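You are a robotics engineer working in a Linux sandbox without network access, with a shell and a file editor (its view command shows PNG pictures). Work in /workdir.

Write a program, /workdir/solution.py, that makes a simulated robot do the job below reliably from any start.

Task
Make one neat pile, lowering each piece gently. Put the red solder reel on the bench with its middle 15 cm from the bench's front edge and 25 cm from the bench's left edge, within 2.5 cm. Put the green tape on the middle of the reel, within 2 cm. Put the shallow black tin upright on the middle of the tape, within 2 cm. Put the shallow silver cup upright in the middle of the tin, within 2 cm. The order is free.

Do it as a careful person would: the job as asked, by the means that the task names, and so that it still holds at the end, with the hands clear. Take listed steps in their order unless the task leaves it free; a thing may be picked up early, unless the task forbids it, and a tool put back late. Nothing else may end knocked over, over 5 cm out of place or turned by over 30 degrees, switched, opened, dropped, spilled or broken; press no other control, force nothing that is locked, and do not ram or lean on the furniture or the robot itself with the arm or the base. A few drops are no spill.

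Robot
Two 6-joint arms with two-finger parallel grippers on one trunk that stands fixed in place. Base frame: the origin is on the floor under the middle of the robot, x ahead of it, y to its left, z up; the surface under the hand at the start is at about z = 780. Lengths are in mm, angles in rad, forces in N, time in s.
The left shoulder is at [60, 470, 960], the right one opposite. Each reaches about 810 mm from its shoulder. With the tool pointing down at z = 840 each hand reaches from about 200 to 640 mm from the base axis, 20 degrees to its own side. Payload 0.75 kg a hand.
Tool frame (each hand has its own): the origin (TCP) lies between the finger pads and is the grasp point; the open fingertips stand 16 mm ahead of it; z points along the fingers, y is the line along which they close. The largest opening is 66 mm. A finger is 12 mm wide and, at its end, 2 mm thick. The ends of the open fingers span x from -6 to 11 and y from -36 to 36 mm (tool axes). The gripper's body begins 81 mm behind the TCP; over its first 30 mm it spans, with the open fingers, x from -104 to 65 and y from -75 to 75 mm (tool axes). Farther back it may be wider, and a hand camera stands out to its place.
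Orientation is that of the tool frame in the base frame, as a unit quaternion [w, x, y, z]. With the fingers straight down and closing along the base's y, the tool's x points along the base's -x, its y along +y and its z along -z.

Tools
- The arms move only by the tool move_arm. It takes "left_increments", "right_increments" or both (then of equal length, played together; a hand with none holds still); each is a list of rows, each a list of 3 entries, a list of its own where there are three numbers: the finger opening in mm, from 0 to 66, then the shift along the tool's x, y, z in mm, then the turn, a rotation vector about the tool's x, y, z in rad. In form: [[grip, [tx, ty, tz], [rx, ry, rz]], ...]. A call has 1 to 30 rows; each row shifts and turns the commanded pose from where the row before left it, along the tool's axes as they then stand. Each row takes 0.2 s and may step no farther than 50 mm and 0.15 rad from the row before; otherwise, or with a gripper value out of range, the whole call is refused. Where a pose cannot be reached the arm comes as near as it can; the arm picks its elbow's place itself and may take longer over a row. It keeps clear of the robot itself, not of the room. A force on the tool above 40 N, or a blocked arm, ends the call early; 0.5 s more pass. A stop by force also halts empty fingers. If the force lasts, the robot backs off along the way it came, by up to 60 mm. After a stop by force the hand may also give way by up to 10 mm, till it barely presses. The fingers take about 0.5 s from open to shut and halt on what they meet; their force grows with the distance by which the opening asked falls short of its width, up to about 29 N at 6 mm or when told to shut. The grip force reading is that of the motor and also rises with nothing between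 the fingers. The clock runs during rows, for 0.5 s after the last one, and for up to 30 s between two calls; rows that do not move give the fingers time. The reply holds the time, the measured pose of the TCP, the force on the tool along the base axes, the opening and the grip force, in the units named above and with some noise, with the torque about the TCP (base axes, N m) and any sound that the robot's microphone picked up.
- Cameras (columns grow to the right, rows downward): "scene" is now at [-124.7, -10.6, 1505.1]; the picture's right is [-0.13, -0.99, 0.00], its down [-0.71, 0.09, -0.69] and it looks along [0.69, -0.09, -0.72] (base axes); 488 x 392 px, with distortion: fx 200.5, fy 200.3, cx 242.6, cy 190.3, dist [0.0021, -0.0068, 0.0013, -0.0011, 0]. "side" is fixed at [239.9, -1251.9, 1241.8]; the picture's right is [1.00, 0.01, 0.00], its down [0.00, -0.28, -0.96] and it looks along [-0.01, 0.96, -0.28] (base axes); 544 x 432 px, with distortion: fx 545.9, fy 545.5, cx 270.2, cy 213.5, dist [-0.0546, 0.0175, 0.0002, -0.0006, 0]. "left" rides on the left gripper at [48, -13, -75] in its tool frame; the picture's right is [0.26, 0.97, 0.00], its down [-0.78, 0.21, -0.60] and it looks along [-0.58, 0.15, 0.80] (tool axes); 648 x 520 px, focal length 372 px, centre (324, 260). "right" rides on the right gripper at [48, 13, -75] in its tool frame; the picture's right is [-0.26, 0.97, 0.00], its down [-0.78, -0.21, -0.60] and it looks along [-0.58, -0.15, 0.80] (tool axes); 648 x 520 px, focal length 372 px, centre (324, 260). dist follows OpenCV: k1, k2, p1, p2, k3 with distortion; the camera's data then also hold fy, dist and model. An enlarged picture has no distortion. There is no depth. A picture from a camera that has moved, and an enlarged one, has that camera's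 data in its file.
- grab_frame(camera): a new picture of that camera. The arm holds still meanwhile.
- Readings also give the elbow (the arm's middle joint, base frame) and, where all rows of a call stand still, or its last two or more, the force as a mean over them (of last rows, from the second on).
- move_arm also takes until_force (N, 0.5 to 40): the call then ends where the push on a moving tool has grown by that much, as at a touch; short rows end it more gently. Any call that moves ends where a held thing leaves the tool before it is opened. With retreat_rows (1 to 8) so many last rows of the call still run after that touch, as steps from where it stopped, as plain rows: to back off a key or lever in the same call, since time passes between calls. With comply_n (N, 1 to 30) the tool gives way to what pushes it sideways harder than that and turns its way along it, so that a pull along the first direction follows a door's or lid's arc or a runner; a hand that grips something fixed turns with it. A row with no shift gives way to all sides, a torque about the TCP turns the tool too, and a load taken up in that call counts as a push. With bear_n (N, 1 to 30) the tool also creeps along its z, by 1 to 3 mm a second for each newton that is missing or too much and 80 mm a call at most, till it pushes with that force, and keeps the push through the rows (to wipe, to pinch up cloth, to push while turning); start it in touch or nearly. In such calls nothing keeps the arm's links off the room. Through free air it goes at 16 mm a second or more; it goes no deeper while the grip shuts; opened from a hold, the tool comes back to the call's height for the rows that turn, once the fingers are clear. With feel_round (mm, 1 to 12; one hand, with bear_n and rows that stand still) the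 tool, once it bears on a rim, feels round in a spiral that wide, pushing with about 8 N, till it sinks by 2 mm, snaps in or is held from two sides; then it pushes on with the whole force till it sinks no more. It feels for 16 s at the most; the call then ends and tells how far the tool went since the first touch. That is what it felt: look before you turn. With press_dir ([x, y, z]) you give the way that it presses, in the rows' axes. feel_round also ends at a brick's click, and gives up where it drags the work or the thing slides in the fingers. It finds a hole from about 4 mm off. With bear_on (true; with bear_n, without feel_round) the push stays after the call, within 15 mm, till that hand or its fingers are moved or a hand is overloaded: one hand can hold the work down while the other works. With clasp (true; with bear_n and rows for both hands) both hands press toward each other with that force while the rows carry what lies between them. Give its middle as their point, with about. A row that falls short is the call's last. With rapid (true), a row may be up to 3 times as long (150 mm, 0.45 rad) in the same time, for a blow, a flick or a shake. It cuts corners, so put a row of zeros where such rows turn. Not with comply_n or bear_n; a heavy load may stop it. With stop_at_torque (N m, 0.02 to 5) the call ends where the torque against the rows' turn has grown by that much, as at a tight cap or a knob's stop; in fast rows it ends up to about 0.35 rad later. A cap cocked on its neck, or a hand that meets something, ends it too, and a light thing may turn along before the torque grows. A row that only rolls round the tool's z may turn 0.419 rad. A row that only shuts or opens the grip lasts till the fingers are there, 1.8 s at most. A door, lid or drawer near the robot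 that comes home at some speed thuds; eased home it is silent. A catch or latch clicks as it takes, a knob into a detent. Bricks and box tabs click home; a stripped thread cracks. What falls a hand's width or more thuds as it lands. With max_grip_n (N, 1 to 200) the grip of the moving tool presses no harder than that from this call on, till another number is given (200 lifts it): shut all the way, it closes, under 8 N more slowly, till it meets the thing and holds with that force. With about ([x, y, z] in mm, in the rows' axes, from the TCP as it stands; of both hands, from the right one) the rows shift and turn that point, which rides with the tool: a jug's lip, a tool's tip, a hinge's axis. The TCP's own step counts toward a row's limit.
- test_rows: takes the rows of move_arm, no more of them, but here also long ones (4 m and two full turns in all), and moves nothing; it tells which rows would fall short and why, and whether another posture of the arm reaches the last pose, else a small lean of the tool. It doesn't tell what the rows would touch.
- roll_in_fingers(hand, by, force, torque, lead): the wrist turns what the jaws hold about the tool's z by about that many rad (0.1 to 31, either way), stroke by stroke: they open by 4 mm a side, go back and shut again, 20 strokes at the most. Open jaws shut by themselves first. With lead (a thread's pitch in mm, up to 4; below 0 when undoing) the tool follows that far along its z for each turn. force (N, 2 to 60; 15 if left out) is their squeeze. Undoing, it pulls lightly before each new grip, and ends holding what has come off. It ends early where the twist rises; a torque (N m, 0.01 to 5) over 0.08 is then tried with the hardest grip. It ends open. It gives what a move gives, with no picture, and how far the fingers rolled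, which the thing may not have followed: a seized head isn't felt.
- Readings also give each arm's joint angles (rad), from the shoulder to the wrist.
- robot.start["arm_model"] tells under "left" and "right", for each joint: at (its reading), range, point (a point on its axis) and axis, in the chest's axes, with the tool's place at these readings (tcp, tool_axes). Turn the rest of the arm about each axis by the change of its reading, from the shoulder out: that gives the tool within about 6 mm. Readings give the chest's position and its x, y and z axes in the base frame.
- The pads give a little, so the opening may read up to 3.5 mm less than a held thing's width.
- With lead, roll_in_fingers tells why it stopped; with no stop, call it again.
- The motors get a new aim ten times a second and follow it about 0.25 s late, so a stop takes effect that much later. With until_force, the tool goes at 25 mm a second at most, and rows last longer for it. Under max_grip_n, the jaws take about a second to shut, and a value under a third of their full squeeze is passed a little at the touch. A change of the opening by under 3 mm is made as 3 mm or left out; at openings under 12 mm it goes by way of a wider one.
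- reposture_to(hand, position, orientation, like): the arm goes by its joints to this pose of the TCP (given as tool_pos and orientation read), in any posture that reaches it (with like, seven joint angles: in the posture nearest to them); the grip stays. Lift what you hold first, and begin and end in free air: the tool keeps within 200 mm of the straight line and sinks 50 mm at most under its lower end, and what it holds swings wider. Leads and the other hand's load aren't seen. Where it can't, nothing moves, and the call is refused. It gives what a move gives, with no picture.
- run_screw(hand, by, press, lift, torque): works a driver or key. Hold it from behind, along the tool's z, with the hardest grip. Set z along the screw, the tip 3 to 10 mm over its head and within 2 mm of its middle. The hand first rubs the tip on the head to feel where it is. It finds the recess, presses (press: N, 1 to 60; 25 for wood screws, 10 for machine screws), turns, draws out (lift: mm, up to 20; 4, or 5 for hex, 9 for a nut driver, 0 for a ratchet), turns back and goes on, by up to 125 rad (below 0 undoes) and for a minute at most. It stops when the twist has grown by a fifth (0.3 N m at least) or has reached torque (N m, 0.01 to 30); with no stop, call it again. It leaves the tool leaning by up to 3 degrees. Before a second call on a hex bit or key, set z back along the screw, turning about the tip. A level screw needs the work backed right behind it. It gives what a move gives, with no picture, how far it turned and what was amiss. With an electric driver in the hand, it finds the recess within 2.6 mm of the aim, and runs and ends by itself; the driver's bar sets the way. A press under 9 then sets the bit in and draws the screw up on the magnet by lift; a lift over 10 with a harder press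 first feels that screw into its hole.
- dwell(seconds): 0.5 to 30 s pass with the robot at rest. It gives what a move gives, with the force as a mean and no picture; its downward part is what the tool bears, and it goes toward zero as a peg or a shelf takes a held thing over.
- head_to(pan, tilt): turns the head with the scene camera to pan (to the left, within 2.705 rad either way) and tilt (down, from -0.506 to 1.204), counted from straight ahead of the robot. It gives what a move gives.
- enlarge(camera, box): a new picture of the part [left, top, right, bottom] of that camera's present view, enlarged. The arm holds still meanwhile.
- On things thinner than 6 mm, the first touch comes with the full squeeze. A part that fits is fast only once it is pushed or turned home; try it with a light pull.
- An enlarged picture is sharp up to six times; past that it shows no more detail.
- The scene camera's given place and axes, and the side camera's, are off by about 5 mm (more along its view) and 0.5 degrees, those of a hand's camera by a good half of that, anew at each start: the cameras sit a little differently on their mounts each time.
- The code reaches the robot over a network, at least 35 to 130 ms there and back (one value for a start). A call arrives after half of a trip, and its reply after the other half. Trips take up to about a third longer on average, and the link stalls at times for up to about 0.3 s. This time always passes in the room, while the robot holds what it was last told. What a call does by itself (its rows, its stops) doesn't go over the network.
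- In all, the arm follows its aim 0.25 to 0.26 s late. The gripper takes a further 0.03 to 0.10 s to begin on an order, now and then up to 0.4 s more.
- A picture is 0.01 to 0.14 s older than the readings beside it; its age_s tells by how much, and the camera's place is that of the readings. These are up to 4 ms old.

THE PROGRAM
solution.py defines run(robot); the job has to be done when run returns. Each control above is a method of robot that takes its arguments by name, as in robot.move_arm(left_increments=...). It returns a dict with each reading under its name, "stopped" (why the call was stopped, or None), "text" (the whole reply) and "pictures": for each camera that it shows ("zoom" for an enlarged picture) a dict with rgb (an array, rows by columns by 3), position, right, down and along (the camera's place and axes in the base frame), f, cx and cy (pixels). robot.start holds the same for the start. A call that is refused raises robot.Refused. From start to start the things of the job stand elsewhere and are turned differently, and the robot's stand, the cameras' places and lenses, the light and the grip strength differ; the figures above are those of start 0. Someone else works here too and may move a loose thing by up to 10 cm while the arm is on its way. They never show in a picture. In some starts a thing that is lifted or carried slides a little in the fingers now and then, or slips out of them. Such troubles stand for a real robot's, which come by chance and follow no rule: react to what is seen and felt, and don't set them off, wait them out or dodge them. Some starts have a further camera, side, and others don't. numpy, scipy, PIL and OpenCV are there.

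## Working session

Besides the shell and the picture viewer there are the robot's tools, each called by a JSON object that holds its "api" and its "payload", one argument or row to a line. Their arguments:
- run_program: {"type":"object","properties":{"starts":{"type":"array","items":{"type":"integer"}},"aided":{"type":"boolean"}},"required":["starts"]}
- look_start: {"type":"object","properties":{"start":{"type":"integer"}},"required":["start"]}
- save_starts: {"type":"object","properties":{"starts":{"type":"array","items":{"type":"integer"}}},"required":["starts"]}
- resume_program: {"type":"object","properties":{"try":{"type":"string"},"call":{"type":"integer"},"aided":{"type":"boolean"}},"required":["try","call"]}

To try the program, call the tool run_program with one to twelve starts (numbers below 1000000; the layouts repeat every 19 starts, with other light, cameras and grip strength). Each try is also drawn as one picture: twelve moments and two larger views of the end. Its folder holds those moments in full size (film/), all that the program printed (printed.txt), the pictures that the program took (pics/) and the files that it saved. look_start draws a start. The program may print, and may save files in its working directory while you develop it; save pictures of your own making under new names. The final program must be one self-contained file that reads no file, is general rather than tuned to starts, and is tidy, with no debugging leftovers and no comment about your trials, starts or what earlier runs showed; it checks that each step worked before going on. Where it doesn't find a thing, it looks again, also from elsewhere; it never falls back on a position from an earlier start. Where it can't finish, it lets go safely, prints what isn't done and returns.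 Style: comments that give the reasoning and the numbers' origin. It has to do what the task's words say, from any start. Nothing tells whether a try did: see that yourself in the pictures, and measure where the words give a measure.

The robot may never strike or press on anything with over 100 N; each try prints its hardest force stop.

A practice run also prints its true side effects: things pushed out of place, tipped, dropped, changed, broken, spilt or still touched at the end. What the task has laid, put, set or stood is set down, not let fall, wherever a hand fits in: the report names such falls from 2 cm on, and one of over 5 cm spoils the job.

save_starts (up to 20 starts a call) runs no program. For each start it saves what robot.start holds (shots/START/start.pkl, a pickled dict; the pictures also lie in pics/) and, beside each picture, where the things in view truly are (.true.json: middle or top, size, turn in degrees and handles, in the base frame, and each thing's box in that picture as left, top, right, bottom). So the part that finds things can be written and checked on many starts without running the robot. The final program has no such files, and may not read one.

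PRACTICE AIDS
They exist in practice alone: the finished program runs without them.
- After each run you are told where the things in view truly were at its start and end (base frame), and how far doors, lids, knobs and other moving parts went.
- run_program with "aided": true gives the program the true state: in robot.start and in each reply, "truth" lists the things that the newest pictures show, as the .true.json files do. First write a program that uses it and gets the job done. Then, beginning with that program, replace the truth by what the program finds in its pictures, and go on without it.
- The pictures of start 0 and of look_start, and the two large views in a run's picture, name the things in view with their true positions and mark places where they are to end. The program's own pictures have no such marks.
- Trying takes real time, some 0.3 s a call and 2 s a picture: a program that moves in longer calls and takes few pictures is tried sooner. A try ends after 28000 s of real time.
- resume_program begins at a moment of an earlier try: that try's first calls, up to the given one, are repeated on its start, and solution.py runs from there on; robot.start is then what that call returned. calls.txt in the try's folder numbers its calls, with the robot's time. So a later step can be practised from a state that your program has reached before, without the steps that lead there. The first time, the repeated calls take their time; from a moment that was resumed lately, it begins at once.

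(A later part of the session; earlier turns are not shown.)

```bash
cd /workdir && sed -n 420,830p solution.py
```

```text
        self.drag = self.usual_drag.copy()
        self.slant = np.eye(3)      # true against read axes, as seen along the arm
        self.mount = np.zeros(3)    # the camera's true against its given place, tool frame

    def read(self, reply):
        w, x, y, z = reply[self.side + "_orientation"]
        self.read_axes = Rotation.from_quat([x, y, z, w]).as_matrix()
        self.tcp = np.array(reply[self.side + "_tool_pos"], float)
        self.opening = reply[self.side + "_width"]
        self.joints = self.joints_for(self.tcp, self.read_axes, self.joints)

    def pose_at(self, joints):
        """The TCP's place and axes at these joint angles, and the Jacobian."""
        zeros, axes, points, tcp, tool = self.model
        spin, shift, lines = np.eye(3), np.zeros(3), []
        for axis, point, angle in zip(axes, points, joints - zeros):
            lines.append((spin @ axis, spin @ point + shift))
            own = turn(axis * angle)
            spin, shift = spin @ own, shift + spin @ (point - own @ point)
        tcp = spin @ tcp + shift
        return tcp, spin @ tool, np.array([[*np.cross(a, tcp - p), *a] for a, p in lines]).T

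    def joints_for(self, tcp, axes, joints):
        weights = np.array([1, 1, 1, 200, 200, 200])  # a turn counts by the hand's length
        for _ in range(30):
            now, now_axes, jacobian = self.pose_at(joints)
            miss = weights * np.concatenate([tcp - now, rotvec(axes @ now_axes.T)])
            if np.abs(miss).max() < 0.01:
                break
            jacobian *= weights[:, None]
            step = np.linalg.solve(jacobian.T @ jacobian + np.eye(6), jacobian.T @ miss)
            joints = joints + step / max(1, np.abs(step).max() / 0.3)
        return joints

    def heading(self, point):
        x, y, _ = point - self.shoulder
        return np.arctan2(y, x)

    def levelling(self, point):
        """The turn from read to true axes for a hand at this point."""
        along_arm = turn(self.heading(point) * UP)
        return along_arm @ self.slant @ along_arm.T

    @property
    def axes(self):
        return self.levelling(self.tcp) @ self.read_axes

    @property
    def tip(self):
        return self.tcp + self.axes @ TIP

    def overreach(self, tip, axes):
        """How far the wrist would be beyond 592 mm; the arm is straight at 606."""
        return np.linalg.norm(tip + axes @ WRIST - self.shoulder) - 592

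    def move(self, tip, axes, opening=None, pace=28.0, free=True):
        """Takes the fingertips to a pose along a straight line, at most pace mm a row.

        Each joint is aimed ahead by what its friction will keep back. free says that nothing
        is touched, so that what is missed in the end tells about that friction.
        """
        tip = tip - max(self.overreach(tip, axes), 0) * unit(tip + axes @ WRIST - self.shoulder)
        tcp = tip - axes @ TIP
        shift, twist = tcp - self.tcp, rotvec(self.levelling(tcp).T @ axes @ self.read_axes.T)
        # The wrist, some 200 mm up, keeps that pace too. Starting and stopping softly makes
        # the middle rows 1.5 times the mean.
        rows = max(np.linalg.norm(shift) / pace, np.linalg.norm(twist) / min(pace / 200, 0.1))
        count = int(1.5 * rows) + 1
        path = [self.joints]
        for s in np.arange(1, count + 1) / count:
            s = s * s * (3 - 2 * s)
            path.append(self.joints_for(self.tcp + s * shift, turn(s * twist) @ self.read_axes,
                                        path[-1]))
        ways = np.clip(np.diff(path, axis=0) * count / 7e-4, -1, 1)  # readings show 0.7 mrad
        self.grip = self.grip if opening is None else opening
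        self.send(path + self.sag + self.drag * np.vstack([ways[:1], ways]))
        if free:
            miss = (path[-1] - self.joints) * (ways[-1] * (path[-1] - path[0]) >= 0)
            miss = np.clip(miss, -0.02, 0.02)  # more than this is no friction
            self.sag = self.sag + 0.55 * miss
            self.drag = np.clip(self.drag + 0.25 * miss * ways[-1],
                                0.5 * self.usual_drag, 1.7 * self.usual_drag)

    def send(self, aims):
        """Runs through these joint angles, and rests for a row."""
        rows = []
        for joints in aims:
            tcp, axes, _ = self.pose_at(joints)
            shift, twist = tcp - self.aim[0], rotvec(self.aim[1].T @ axes)
            parts = int(max(np.linalg.norm(shift) / 48, np.linalg.norm(twist) / 0.145)) + 1
            rows += [[self.grip, ((shift / parts) @ self.aim[1] @ turn(twist * i / parts)).tolist(),
                      (twist / parts).tolist()] for i in range(parts)]
            self.aim = (tcp, axes)
        self.play(rows + [[self.grip, [0, 0, 0], [0, 0, 0]]])

    def play(self, rows):
        for first in range(0, len(rows), 30):
            reply = self.robot.move_arm(**{self.side + "_increments": rows[first:first + 30]})
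            self.read(reply)
            if reply["stopped"]:
                self.aim = (self.tcp, self.read_axes)  # a stop does the same to the command
                raise Setback(f"the {self.side} arm {reply['stopped']}")

    def settle(self, tip, axes, within, pace):
        """Moves, and makes up for what is missed, unless the hand is held back."""
        sag = self.sag
        for attempt in range(4):
            self.move(tip, axes, pace=pace)
            miss = self.tip - tip
            if np.linalg.norm(miss) < within:
                break
            # Stiff joints give in after a try or two. Something under the hand does not.
            if (attempt and miss[2] > within + 5) or (
                    attempt == 3 and np.linalg.norm(miss) > within + 5):
                self.sag = sag
                raise Setback(f"the {self.side} hand is held back")

    def can_pass(self, tips, axes):
        """Whether the robot's own body leaves room for the hand at these places in turn."""
        rows, (tcp, now) = [], self.aim
        for tip in tips:
            step = tip - axes @ TIP - tcp
            rows.append([self.grip, (step @ now).tolist(), rotvec(now.T @ axes).tolist()])
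            tcp, now = tcp + step, axes
        return "short" not in self.robot.test_rows(**{self.side + "_increments": rows})["text"]

        """Moves the fingers alone, with the joints' aims eased so that they press on nothing."""
        self.send([self.joints + self.sag])
        self.grip = opening
        self.play([[opening, [0, 0, 0], [0, 0, 0]]] * 3)

    def to_hand(self, spot):
        return spot._replace(top=(spot.top - self.tcp) @ self.axes, axis=spot.axis @ self.axes)

    def from_hand(self, spot):
        return spot._replace(top=self.tcp + self.axes @ spot.top, axis=self.axes @ spot.axis)

    def snap(self):
        """A picture from the hand, with its camera's pose in the tool frame."""
        view = View(self.robot.grab_frame(camera=self.side)["pictures"][self.side])
        view.position = (view.position - self.tcp) @ self.read_axes + self.mount
        view.axes = self.read_axes.T @ view.axes
        return view

    def look(self):
        """A picture from the hand in the arm's frame, with the fingers left out."""
        view = self.snap()
        for part in FINGER_PARTS:
            for finger in both_fingers(part, self.opening):
                view.hide(finger)
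        view.position, view.axes = self.tcp + self.axes @ view.position, self.axes @ view.axes
        return view

    def calibrate(self, views):
        """Finds where the camera sits, from the open fingers before changing backgrounds."""
        share = np.linspace(0.05, 0.95, 30)[:, None]
        ends = np.concatenate(both_fingers(FINGER_EDGES, FULL_OPENING))
        points = ends[:, :1] + share * (ends[:, 1:] - ends[:, :1])
        dx, dy = unit(np.diff(views[0].project(ends), axis=1)).transpose(2, 0, 1)
        doubled = np.stack([dy * dy - dx * dx, -2 * dx * dy], axis=-1)

        def misfit(shifts, field):
            pixels = views[0].project(points - shifts[..., None, None, :])
            return -(sample(field, pixels) * doubled).mean(axis=(-1, -2, -3))

        coarse, fine = (np.mean([edge_field(view.rgb, blur) for view in views], axis=0)
                        for blur in (1.5, 0.7))
        grid = np.mgrid[-9:9.1, -9:9.1, -9:9.1].reshape(3, -1).T  # three times the stated error
        first = grid[np.argmin(misfit(grid, coarse))]
        near = first + grid / 6
        self.mount = self.mount + near[np.argmin(misfit(near, fine))]

    def level_by(self, view, spot):
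        """Learns the hand's slant from a piece that stands level, and rights view and piece."""
        fix, along_arm = swing(spot.axis, UP), turn(self.heading(self.tcp) * UP)
        self.slant = along_arm.T @ fix @ along_arm @ self.slant
        view.turn_about(self.tcp, fix)
        return Spot(spot.shape, self.tcp + fix @ (spot.top - self.tcp))


# ---------------------------------------------------------------- the bench, seen from the head

WORK_AREA = np.array([380.0, -60.0, BENCH_Z])  # the middle of what the two hands reach
# Wide views as a middle and a half width: the work area, its right, its left and its back.
WIDE_VIEWS = [(WORK_AREA + [x, y, 0], half)
              for x, y, half in ((0, 0, 420), (0, -260, 300), (0, 220, 300), (170, 0, 420))]
CLUTTER_HEIGHT = 35.0  # the sponge, the highest of the other things within reach


class Bench:
    """What the head camera has seen: the pieces, what each rests on, and the other things."""

    def __init__(self, robot):
        self.robot = robot
        robot.head_to(pan=-0.1, tilt=0.95)  # looks at the work area
        self.whole = View(robot.grab_frame(camera="scene")["pictures"]["scene"])
        self.spots, self.under, self.views, self.clutter = {}, {}, [], np.zeros((0, 3))

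    def view(self, point, half):
        """An enlarged picture reaching half mm to each side of a point, one for each survey."""
        middle, limits = self.whole.project(point), np.array(self.whole.rgb.shape[1::-1])
        for earlier, size, view in self.views:
            if size == half and np.abs(earlier - middle).max() < 10:
                return view
        span = np.minimum(half * self.whole.scale(point) * np.array([1, 0.8]), limits / 2)
        inside = np.clip(middle, span, limits - span)
        box = [int(edge) for edge in (*(inside - span), *(inside + span))]
        view = View(self.robot.enlarge(camera="scene", box=box)["pictures"]["zoom"])
        self.views.append((middle, half, view))
        return view

    def look_closely(self, guess, found, reach, loose_z, loose_tilt):
        """Fits a piece in a close view, leaving out the pieces found so far."""
        # Of a cup in the tin only the top hides anything.
        others = [spot._replace(shape=CUP._replace(height=0))
                  if (spot.shape, guess.shape) == (CUP, TIN) else spot for spot in found]
        return find(self.view(guess.top, 150).without(others), guess, reach, loose_z, loose_tilt)

    def sightings(self, shape, found):
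        """Tries ever less likely places for a piece; gives the piece or None for each."""
        last = self.spots.get(shape)
        if last:
            yield self.look_closely(last, found, 20, 5, 0.02)
        for middle, half in WIDE_VIEWS:
            poses = [resting(shape, middle, BENCH_Z + height) for height in (0, 50)]
            for guess in search(self.view(middle, half), poses, (200, half)):
                yield self.look_closely(guess, found, 12, 10, 0.02)
            if last and any(np.linalg.norm(other.foot - last.top) < 22 for other in found):
                yield last  # a wider piece stands on it and hides it
            if last:
                yield self.look_closely(resting(shape, last.top, BENCH_Z + 20), found, 70, 12, 0.45)
                last = None

    def locate(self, shape, found):
        spot = next(filter(None, self.sightings(shape, found)), None)
        # A level piece in the open scores 0.6 or more. With less it may well be leaning.
        if spot and spot.fit < 0.62 and all(apart(spot.top, other.top) > 40 for other in found):
            leaning = self.look_closely(spot, found, 15, 10, 0.4)
            if leaning and leaning.fit > spot.fit + 0.05:
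                return leaning
        return spot

    def survey(self):
        """Finds the pieces anew, from the top of the pile down. The hands must be parked."""
        self.views, found = [], []
        for shape in PILE[::-1]:
            found += filter(None, [self.locate(shape, found)])
        self.spots, self.under = {}, {}
        # Heights are seen to about a centimetre; in doubt the pieces are in the pile's order.
        for spot in sorted(found, key=lambda spot: spot.foot[2] + 8 * PILE.index(spot.shape)):
            self.enter(spot)
        self.map_clutter()

    def enter(self, spot):
        """Notes a piece and what it rests on.

        A picture gives the line of sight far better than the distance along it, so a level
        piece is moved along that line till it stands on its support.
        """
        shape, sight = spot.shape, spot.top - self.whole.position
        # A support bears a piece near its middle on its seat, and further out on its top.
        rests = [(other, level, within)
                 for other in sorted(self.spots.values(), key=lambda other: -other.top[2])
                 for level, within in ((seat(other, shape), 10), (other.top[2], other.shape.outer))]
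        for support, level, within in rests + [(None, BENCH_Z, None)]:
            rise = level - spot.foot[2]
            top = spot.top + sight * rise / sight[2]
            if support is None or (abs(rise) < 20 and apart(top, support.top) < within):
                self.spots[shape] = spot if spot.leans else Spot(shape, top, UP, spot.fit)
                self.under[shape] = support and support.shape
                return

    def loose_pieces(self):
        """All pieces but a cup that sits in the tin, which can only go where the tin goes."""
        return [spot for spot in self.spots.values()
                if spot.leans or (spot.shape, self.under[spot.shape]) != (CUP, TIN)
                or spot.foot[2] > self.spots[TIN].top[2] - 5]

    def on_top_of(self, piece):
        """The highest piece that stands or leans on this one, or else that one itself."""
        for spot in self.loose_pieces():
            overlaps = apart(spot.top, piece.top) < spot.shape.outer + piece.shape.outer
            if spot.top[2] > piece.top[2] and (
                    overlaps if spot.leans else self.under[spot.shape] is piece.shape):
                return self.on_top_of(spot)
        return piece

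    def way_out(self, piece):
        """The sideways step that takes a piece 12 mm clear of higher ones, before it is lifted."""
        steps = [max(spot.shape.outer + piece.shape.outer + 12 - apart(piece.top, spot.top), 0)
                 * unit((piece.top - spot.top) * [1, 1, 0])
                 for spot in self.loose_pieces() if spot.top[2] > piece.top[2] + 3]
        return max(steps, key=np.linalg.norm, default=np.zeros(3))

    def map_clutter(self):
        """Lists the points of the bench that are too bright or too coloured to be its mat."""
        view = self.view(*WIDE_VIEWS[0]).without(self.spots.values(), margin=4)
        grid = WORK_AREA + np.mgrid[-200:260:3, -450:450:3, 0:1].reshape(3, -1).T
        grid = grid[view.shows(grid)]
        colours = sample(view.rgb, view.project(grid))
        self.clutter = grid[colours.max(axis=1) > 1.7 * np.median(colours) + 10]

    def room(self, points, shape):
        """How far each point is, seen from above, from what reaches up to it, but one piece."""
        room = cKDTree(self.clutter[:, :2]).query(points[:, :2])[0]
        room[points[:, 2] > BENCH_Z + CLUTTER_HEIGHT] = np.inf
        for spot in self.spots.values():
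            if spot.shape is not shape:
                gap = apart(points, spot.top) - spot.shape.outer
                room = np.where(points[:, 2] < spot.top[2] + 3, np.minimum(room, gap), room)
        return room

    def clear_level(self, start, end, shape):
        """The lowest level at which a piece and the fingers on it pass along a straight way."""
        way = np.linspace(start, end, 60) * [1, 1, 0]
        for level in np.arange(BENCH_Z, BENCH_Z + 120, 2):
            if self.room(way + level * UP, shape).min() > shape.outer + 25:
                break
        return level


# ---------------------------------------------------------------- moving one piece

class Hold(NamedTuple):
    """How a piece is taken."""
    radius: float   # from its axis to the middle between the fingers
    depth: float    # of the fingertips under its top
    opening: float  # on the way in
    release: float  # on the way out


# Only the reel is narrow enough to be taken across; the others are taken by their wall,
# with the tips 4 to 5 mm over the floor, which is as deep as the arm's errors allow.
HOLDS = {REEL: Hold(0, 17, 66, 66), TAPE: Hold(24, 14, 34, 28),
         TIN: Hold(35.9, 15, 26, 20), CUP: Hold(29.8, 14.5, 26, 12)}
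CARRY_GAP = 15.0  # under a carried piece: the arm strays up to a centimetre from its line


class Transfer:
    """Takes one piece from where the head saw it to a target, with one hand.

    swivel turns the hand off its arm's heading for the grasp, lean tips it outward for reach,
    and side tells which way along the tool's y a piece held by its wall lies.
    """

    def __init__(self, bench, arm, piece, target, support, swivel, lean, side):
        self.bench, self.arm, self.piece = bench, arm, piece
        self.target, self.support, self.swivel, self.side = target, support, swivel, side
        self.shape, self.hold = piece.shape, HOLDS[piece.shape]
        self.start_axes = hand_axes(arm.heading(piece.top) + swivel, lean)
        self.end_axes = hand_axes(arm.heading(target.top), lean)
        self.offset = np.zeros(3)  # from the head camera's frame to the arm's
        self.held = None           # the piece in the fingers, in the tool frame
        self.unloaded_sag = arm.sag

        tip, axes = self.grasp(piece, self.start_axes)
        # The fingers' outer corners, at their tips and 40 mm further up.
        corners = np.array([(x * wide, y * (self.hold.opening / 2 + thick), -up)
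                            for wide, thick, up in ((10, 4, 0), (24, 25, 40))
                            for x in (-1, 1) for y in (-1, 1)])
        cramped = max(0, 15 - bench.room(tip + corners @ axes.T, self.shape).min())
        beyond = max(arm.overreach(tip, axes), arm.overreach(target.top, self.end_axes))
        self.reaches = beyond < -9  # the frames differ by about that much
        # In a nearly straight arm, the joints' friction reads as a force that can stop it.
        stretched = max(beyond + 30, 0)
        # A hand's camera looks across to one side, and sees more of a piece held on that side.
        blind = self.hold.radius > 0 and side != np.sign(arm.shoulder[1])
        low = piece.top[2] - tip[2]  # a leaning piece is best taken by its high side
        self.cost = 20 * lean + 3 * abs(swivel) + cramped + 5 * blind + (stretched + low) / 2

    def grasp(self, spot, axes, height=None):
        """The hand's pose on a piece at this spot, or with its tips at a height over that.

        axes are those that the hand would have if the piece were level.
        """
        axes = swing(UP, spot.axis) @ axes
        height = -self.hold.depth if height is None else height
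        return spot.top - self.side * self.hold.radius * axes[:, 1] + height * spot.axis, axes

    def is_clear(self):
        """Whether the robot's deck leaves room for the grasp, with the frames' error to spare."""
        tip, axes = self.grasp(self.piece, self.start_axes)
        return self.arm.can_pass([tip - 100 * axes[:, 2], tip - [18, 0, 10]], axes)

    def sight(self, spot, reach, loose_z, loose_tilt):
        """A piece as the empty hand sees it."""
        view = self.arm.look()
        seen = find(view, spot, reach, loose_z, loose_tilt)
        if seen is None:
            raise Setback(f"the {spot.shape.name} is not where it was seen")
        if spot.leans:
            return seen
        return self.arm.level_by(view, seen) if loose_tilt > 0.02 else seen._replace(axis=UP)

    def approach(self, piece, level_axes):
        """Brings the hand 35 mm over a piece that the head has seen; returns it as seen there."""
        # From back along the fingers and a little nearer, all of the piece is in the picture.
        _, axes = self.grasp(piece, level_axes)
        self.arm.move(piece.top + axes @ [20, 0, -90], axes, self.hold.opening)
        spot = self.sight(piece, 45, 8, 0.07)
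        tip, axes = self.grasp(spot, level_axes, 0)
        self.arm.move(tip - 35 * axes[:, 2], axes)
        return self.sight(spot, 12, 4, 0.03)

    def pick(self):
        """Comes down on the piece with a look at each height, since it may be moved meanwhile."""
        arm, axes = self.arm, self.start_axes
        spot = self.approach(self.piece, axes)
        arm.settle(*self.grasp(spot, axes, 8), 2.5, pace=12)
        spot = self.sight(spot, 6, 2, 0.01)
```

```bash
cd /workdir && sed -n 830,1209p solution.py
```

```text
        spot = self.sight(spot, 6, 2, 0.01)
        if apart(arm.tip, self.grasp(spot, axes, 8)[0]) > 1.8:
            arm.settle(*self.grasp(spot, axes, 8), 1.8, pace=12)
        arm.settle(*self.grasp(spot, axes), 2.5, pace=5)
        spot = self.sight(spot, 6, 2, 0.01)
        self.offset, self.unloaded_sag = spot.top - self.piece.top, arm.sag
        arm.set_grip(0)
        self.held = arm.to_hand(spot)
        self.held.top[1] = self.side * self.hold.radius  # shutting draws the piece there
        if not self.holds:
            raise Setback(f"the fingers did not get the {self.shape.name}")
        aside = self.bench.way_out(self.piece)
        tip = arm.tip + aside
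        if aside.any():
            arm.settle(tip + 3 * UP, arm.axes, 5, pace=5)
        arm.settle(tip + 16 * UP, arm.axes, 5, pace=8)
        self.check_hold()
        if self.depth < 0.55 * self.hold.depth:
            raise Setback(f"the {self.shape.name} has slid too far in the fingers")

    @property
    def holds(self):
        """Empty fingers read 0, a thin wall 2 to 4, and a thicker thing nearly its width."""
        width = self.shape.outer - self.shape.inner if self.hold.radius else 2 * self.shape.outer
        return self.held is not None and max(width - 8, 0.7) < self.arm.opening < width + 8

    @property
    def depth(self):
        return (self.held.top - TIP) @ self.held.axis

    @property
    def foot(self):
        return self.arm.from_hand(self.held).foot

    def check_hold(self):
        """Sees how the piece sits in the fingers now. Returns the picture, without that piece."""
        view, spot = self.arm.look(), self.arm.from_hand(self.held)
        seen = self.holds and (find(view, spot, 8, 4, 0.09) or find(view, spot, 12, 6, 0.25))
        if not seen:
            raise Setback(f"the {self.shape.name} has slipped")
        self.held = self.arm.to_hand(seen)
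        return view.without([seen])

    def pose_for(self, foot, axes=None):
        """The hand's pose, near these axes, that has the held piece level with its foot there."""
        axes = self.end_axes if axes is None else axes
        axes = swing(axes @ self.held.axis, UP) @ axes
        return foot - axes @ (self.held.foot - TIP), axes

    def carry(self, end):
        """Takes the piece to over a point of the head's frame, no higher than need be.

        It stays low for as long as the way is free, so that a slip would do no harm.
        """
        way = np.linspace(self.foot - self.offset, end, 20)
        levels = np.array([self.bench.clear_level(*leg, self.shape) for leg in zip(way, way[1:])])
        rise = np.argmax(levels == levels.max())
        level = self.foot[2] - self.offset[2] - CARRY_GAP
        for first, last in ((0, rise), (rise, len(levels))):
            if first == last:
                continue
            needed = levels[first:last].max()
            start, stop = (np.append(way[i, :2], max(level, needed) + CARRY_GAP) + self.offset
                           for i in (first, last))
            if needed > level + 5:
                self.arm.move(*self.pose_for(start, self.arm.axes), pace=15)
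            self.arm.move(*self.pose_for(stop), pace=20)
            level = max(level, needed)

    def lower(self, foot, start, end):
        """Lowers the piece in small steps from one height over a point to another.

        The force reading is mostly friction, so a touch is told by the hand staying behind:
        5 mm of that press with about 5 N. Returns the height of a touch, or None.
        """
        for aim in np.arange(start, end - 7, -2.5):
            self.arm.move(*self.pose_for(foot + aim * UP), pace=3, free=False)
            height = self.foot[2] - foot[2]
            if height < end + 1:
                return None
            if height > aim + 5:
                return height
        return None

    def set_down(self, foot, doubt):
        """Lowers the piece till it is borne, at a level that is known within doubt."""
        self.arm.settle(*self.pose_for(foot + doubt * UP), 2.5, pace=8)
        touch = self.lower(foot, doubt - 2.5, -doubt - 6)
        if touch is None or touch > doubt + 6:
            raise Setback(f"the {self.shape.name} did not come down on its place")

    def set_in(self, tin, view):
        """Lowers the cup into the tin, where it has only 3 mm of play."""
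        arm = self.arm
        for _ in range(5):
            # From close above, the tin's near rim shows beside the cup.
            tin = (find(view, tin, 7, 1, 0.005) or tin)._replace(axis=UP)
            if apart(self.foot, tin.top) < 1.2 and self.foot[2] < tin.top[2] + 8:
                break
            arm.settle(*self.pose_for(tin.top + 5 * UP), 1.0, pace=6)
            view = self.check_hold()
        # A fingertip between cup and tin wedges there, or shoves the tin as it opens. So the
        # tips stop just over the tin's rim, and the hand rolls about them till the cup's far
        # side is at the tin's floor. Let go, the cup only has to tip level.
        foot = resting(CUP, tin.top, seat(tin, CUP)).foot
        end = max(self.depth + tin.top[2] - foot[2] - CUP.height + 2.5, -3)
        if self.lower(foot, end + 7.5, end) is None:
            gap = max(self.foot[2] - foot[2] - 2, 0)  # the tips stray by 2 mm in the roll
            across = unit((foot - arm.tip) * [1, 1, 0])
            arm.move(arm.tip, swing(UP, 2 * CUP.outer * UP + gap * across) @ arm.axes,
                     pace=3, free=False)

    def let_go(self):
        """Opens, and rises only a little till it is seen that the piece stays behind."""
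        arm, opening = self.arm, self.hold.release
        arm.sag, tip, axes = self.unloaded_sag, arm.tip, arm.axes
        stays = resting(self.shape, self.foot, self.foot[2] - 3)
        for _ in range(3):
            arm.set_grip(opening)
            arm.move(tip + 14 * UP, axes, pace=5, free=False)
            if arm.tip[2] < tip[2] + 8:
                arm.move(tip + 20 * UP, axes, pace=5)
            view = arm.look()
            along = find(view, arm.from_hand(self.held), 6, 1, 0.03)
            left = find(view, stays, 6, 2.5, 0.03)
            if not along or (left and left.fit > along.fit):
                break
            arm.move(tip, axes, pace=3, free=False)
            opening = min(opening + 10, FULL_OPENING)
        self.held = None
        arm.move(tip + 40 * UP, axes, pace=10)

    def run(self):
        arm, support = self.arm, self.support
        if support:
            # The held piece will hide its support, so that is looked at first, and from the
            # posture of setting down: the arm's errors are then the same both times.
            seen, slant = self.approach(support, self.end_axes), arm.slant
            self.pick()
            self.offset, arm.slant = seen.top - support.top, slant
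        else:
            self.pick()
        self.carry(self.target.foot)
        view = self.check_hold()
        if not support:  # the bench's level is only carried over from the grasp
            self.set_down(self.target.foot + self.offset, doubt=10)
        elif support.shape is TIN:
            self.set_in(seen, view)
        elif view.in_sight(seen, seen.shape.edges).sum() < 30 or find(view, seen, 7, 1, 0.005):
            self.set_down(seen.top, doubt=5)
        else:  # a quarter of a circle or more should show beside the held piece, and does not
            raise Setback(f"the {support.shape.name} has been moved")
        self.let_go()
        self.bench.spots[self.shape] = self.target

    def give_up(self, free_place):
        """After a setback: sets what is still held down at a free place, and backs away."""
        arm = self.arm
        arm.set_grip(arm.grip)  # takes any push off, and gives emptied fingers time to shut
        if self.held is not None:
            self.bench.spots[self.shape] = arm.from_hand(self.held).shifted(-self.offset)
        if self.holds:
            place, self.end_axes = free_place(self.bench.spots[self.shape]), arm.axes
            arm.move(arm.tip + 10 * UP, arm.axes, pace=8)
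            self.carry(place.foot)
            self.lower(place.foot + self.offset, 15, -25)
            self.let_go()
            self.bench.spots[self.shape] = place
        else:
            self.held, arm.sag = None, self.unloaded_sag
            arm.move(arm.tip + 35 * self.piece.axis, arm.axes, pace=8)


# ---------------------------------------------------------------- the job

# Where the hands wait, beside the head camera's view of the work area.
PARKS = {"left": (np.array([330.0, 330.0, 1005.0]), hand_axes(-0.5)),
         "right": (np.array([330.0, -480.0, 1005.0]), hand_axes(0.0))}
ROUNDS = 24  # of looking and moving a piece; five do if all goes well


class Job:
    def __init__(self, robot):
        self.arms = [Arm(robot, "left"), Arm(robot, "right")]
        self.bench = Bench(robot)
        self.goal = None
        self.calibrated = []
        self.failed = []     # transfers that met a setback
        self.finished = []   # transfers that ran to their end

    def park(self):
        """Takes both hands out of the way. The first time, their cameras are calibrated."""
        for arm in self.arms:
            tip, axes = PARKS[arm.side]
            if arm not in self.calibrated:
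                views = [arm.snap()]
                for swivel in (0.4, 0.0):
                    arm.move(tip, turn(swivel * UP) @ axes, FULL_OPENING, pace=40)
                    views.append(arm.snap())
                arm.calibrate(views)
                self.calibrated.append(arm)
            elif np.linalg.norm(arm.tip - tip) > 40:
                tops = [spot.top[2] for spot in self.bench.spots.values()]
                rise = max(tops + [BENCH_Z + CLUTTER_HEIGHT]) + CARRY_GAP - arm.tip[2]
                if rise > 3:
                    arm.move(arm.tip + (rise + 10) * UP, arm.axes)
                arm.move(tip, axes, FULL_OPENING, pace=40)

    def nearer_arm(self, point):
        return min(self.arms, key=lambda arm: apart(arm.shoulder, point))

    def measure_left(self):
        """The left edge's distance from the work area, and the way to it.

        Against the wall it is the plainest line on that side. Two of three views have to agree.
        """
        edges = [max(straight_edges(self.bench.view(*view), WORK_AREA, LEFT, 450, AHEAD),
                     key=lambda edge: edge.fit, default=None)
                 for view in (WIDE_VIEWS[0], WIDE_VIEWS[2], (WORK_AREA + [0, 120, 0], 350))]
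        edges = agreeing(list(filter(None, edges)))
        if len(edges) < 2:
            raise Setback("the bench's left edge is not in sight")
        return np.mean([edge.distance for edge in edges]), unit(sum(e.outward for e in edges))

    def front_edge(self, spot, front, hand_shift):
        """The front edge as a hand sees it beside a piece, measured from the work area; or None."""
        arm = self.nearer_arm(spot.top)
        ahead = -np.sign(arm.shoulder[1]) * LEFT
        arm.move(spot.top + hand_shift - 35 * ahead, hand_axes(ahead[1] * np.pi / 2), pace=40)
        view = arm.look()
        seen = find(view, spot, 50, 8, 0.07)
        seen = seen and arm.level_by(view, seen)
        self.park()
        if not seen:
            return None
        pieces = [other.shifted(seen.top - spot.top) for other in self.bench.spots.values()]
        edges = straight_edges(view.without(pieces, margin=6), seen.foot, front, 330, ahead)
        # The first lines belong to the bench's rounded edge, the later ones to the robot.
        edge = max((edge for edge in edges if edge.distance < edges[0].distance + 12),
                   key=lambda edge: edge.fit, default=None)
        return edge and edge._replace(distance=edge.distance + (spot.top - WORK_AREA) @ front)

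    def measure_front(self, front):
        """How far the front edge lies from the work area along the direction front.

        The robot's own deck can hide that edge from the head. So a hand looks along it and
        measures from a piece, whose place the head knows. The edge is faint against the floor:
        three looks from different places have to agree.
        """
        nearest = sorted((spot for spot in self.bench.spots.values() if not spot.leans),
                         key=lambda spot: -spot.top @ front)[:2]
        marks = []
        for (height, spot), aside in zip(itertools.product((170, 140, 200, 155), nearest),
                                         itertools.cycle((5, -15, -5))):
            # The edge shows best between the fingers. It is beyond the nearest piece's rim.
            guess = np.median([edge.distance for _, edge in marks]
                              or (nearest[0].top - WORK_AREA) @ front + 30)
            outward = guess + aside - (spot.top - WORK_AREA) @ front
            if edge := self.front_edge(spot, front, outward * front + height * UP):
                marks.append((spot, edge))
            if len(marks) >= 3:
                self.bench.survey()  # a piece that was moved meanwhile is no landmark
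                marks = [(spot, edge) for spot, edge in marks if spot.shape in self.bench.spots
                         and apart(spot.top, self.bench.spots[spot.shape].top) < 3]
                edges = agreeing([edge for _, edge in marks])
                if len(edges) >= 3:
                    return np.mean([edge.distance for edge in edges])
        raise Setback("the bench's front edge is not in sight")

    def measure_goal(self):
        to_left, left = self.measure_left()
        front = np.cross(UP, left)
        to_front = self.measure_front(front)
        self.goal = WORK_AREA + (to_left - FROM_LEFT) * left + (to_front - FROM_FRONT) * front

    def seek_by_hand(self, shape):
        """Looks down on the work area from the hands, for a piece that the head cannot see."""
        known = self.bench.spots.values()
        for y in (60, 220, -100, -260, -420):
            point = np.array([300.0, y, BENCH_Z])
            arm = self.nearer_arm(point)
            arm.move(point + [-20, 0, 215], hand_axes(0.0), pace=40)
            view = arm.look()
            # From so near, one round piece can pass for another at a different distance.
            guesses = [guess for guess in search(view, [resting(shape, point + 40 * AHEAD)], 160)
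                       if all(apart(guess.top, spot.top) > 30 for spot in known)]
            spot = next(filter(None, (find(view, guess, 13, 10, 0.2) for guess in guesses)), None)
            self.park()
            if spot:
                self.bench.enter(spot)
                return
        raise Setback(f"the {shape.name} is nowhere in sight")

    def target(self, shape):
        """Where a piece is to stand, and the piece that is to bear it."""
        if shape is REEL:
            return resting(shape, self.goal), None
        support = self.bench.spots[PILE[PILE.index(shape) - 1]]
        return resting(shape, support.top, seat(support, shape)), support

    def in_place(self, shape):
        """Whether a piece stands as asked, given that those under it do."""
        spot = self.bench.spots.get(shape)
        if spot is None or spot.leans or (shape is CUP and spot.fit < 0.55):
            return False  # the cup is in plain view on top of the pile, so it has to fit well
        target, _ = self.target(shape)
        # The task allows 25 and 20 mm, of which the measuring may take 8 and 4. A neater fit
        # is asked for, unless that means undoing the pile or has been tried twice.
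        limit = 17 if shape is REEL else 16
        tries = sum(transfer.shape is shape for transfer in self.finished)
        if shape not in self.bench.under.values() and tries < 2:
            limit -= 7
        return abs(spot.top[2] - target.top[2]) < 1 and apart(spot.top, target.top) < limit

    def left_to_do(self):
        return list(itertools.dropwhile(self.in_place, PILE)) if self.goal is not None else PILE

    def free_place(self, piece):
        """The nearest place beside the goal where a piece is out of the way."""
        places = self.goal + np.mgrid[-90:41:10, -220:171:10, 0:1].reshape(3, -1).T
        room = np.minimum(self.bench.room(places, piece.shape), apart(places, self.goal) - 60)
        lack = np.maximum(piece.shape.outer + 35 - room, 0)
        return resting(piece.shape, places[np.argmin(apart(places, piece.top) + 20 * lack)])

    def next_transfer(self, shape):
        """The best way to move this piece to its place, or first whatever is in its way."""
        if shape not in self.bench.spots:
            self.seek_by_hand(shape)
        piece, (target, support) = self.bench.spots[shape], self.target(shape)
        # A piece that lies badly on its own support is in the way too: it hides that support.
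        later = PILE[max(PILE.index(shape), 1):]
        in_way = [spot for spot in self.bench.loose_pieces() if spot.shape in later
                  and apart(spot.top, target.top) < spot.shape.outer + shape.outer + 8
                  and spot.points([(spot.shape.outer, 0)])[..., 2].max() > target.foot[2] - 3]
        first = self.bench.on_top_of(in_way[0] if in_way else piece)
        if in_way or first is not piece:
            piece, target, support = first, self.free_place(first), None
        ways = [Transfer(self.bench, arm, piece, target, support, swivel, lean, side)
                for arm in self.arms for swivel in np.arange(-3, 4) * 0.4
                for lean in np.arange(6) * 0.1 for side in (-1, 1)]
        for way in ways:  # what has failed here is tried again only if it is much the best
            way.cost += 2 * sum((way.shape, way.arm, way.swivel) == (old.shape, old.arm, old.swivel)
                                and apart(old.piece.top, piece.top) < 20 for old in self.failed)
        ways = sorted((way for way in ways if way.reaches), key=lambda way: way.cost)
        way = next((way for way in ways[:60] if way.is_clear()), None)
        if way is None:
            raise Setback(f"no hand can reach the {piece.shape.name}")
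        return way

    def carry_out(self, transfer):
        try:
            transfer.run()
            self.finished.append(transfer)
        except Setback as setback:
            print(f"Starting over with the {transfer.shape.name}: {setback}.")
            self.failed.append(transfer)
            for _ in range(3):
                with contextlib.suppress(Setback):  # the piece may slip on its way back, too
                    return transfer.give_up(self.free_place)
            transfer.arm.set_grip(transfer.hold.release)

    def work(self):
        for rounds_left in reversed(range(ROUNDS)):
            try:
                self.park()
                self.bench.survey()
                if self.goal is None:
                    self.measure_goal()
                if not self.left_to_do():
                    print("The pile stands at its place.")
                    return
                if rounds_left:
                    self.carry_out(self.next_transfer(self.left_to_do()[0]))
            except Setback as setback:
                print(f"Looking again: {setback}.")
        print("Not done: the " + ", the ".join(shape.name for shape in self.left_to_do()) + ".")


def run(robot):
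    Job(robot).work()
```

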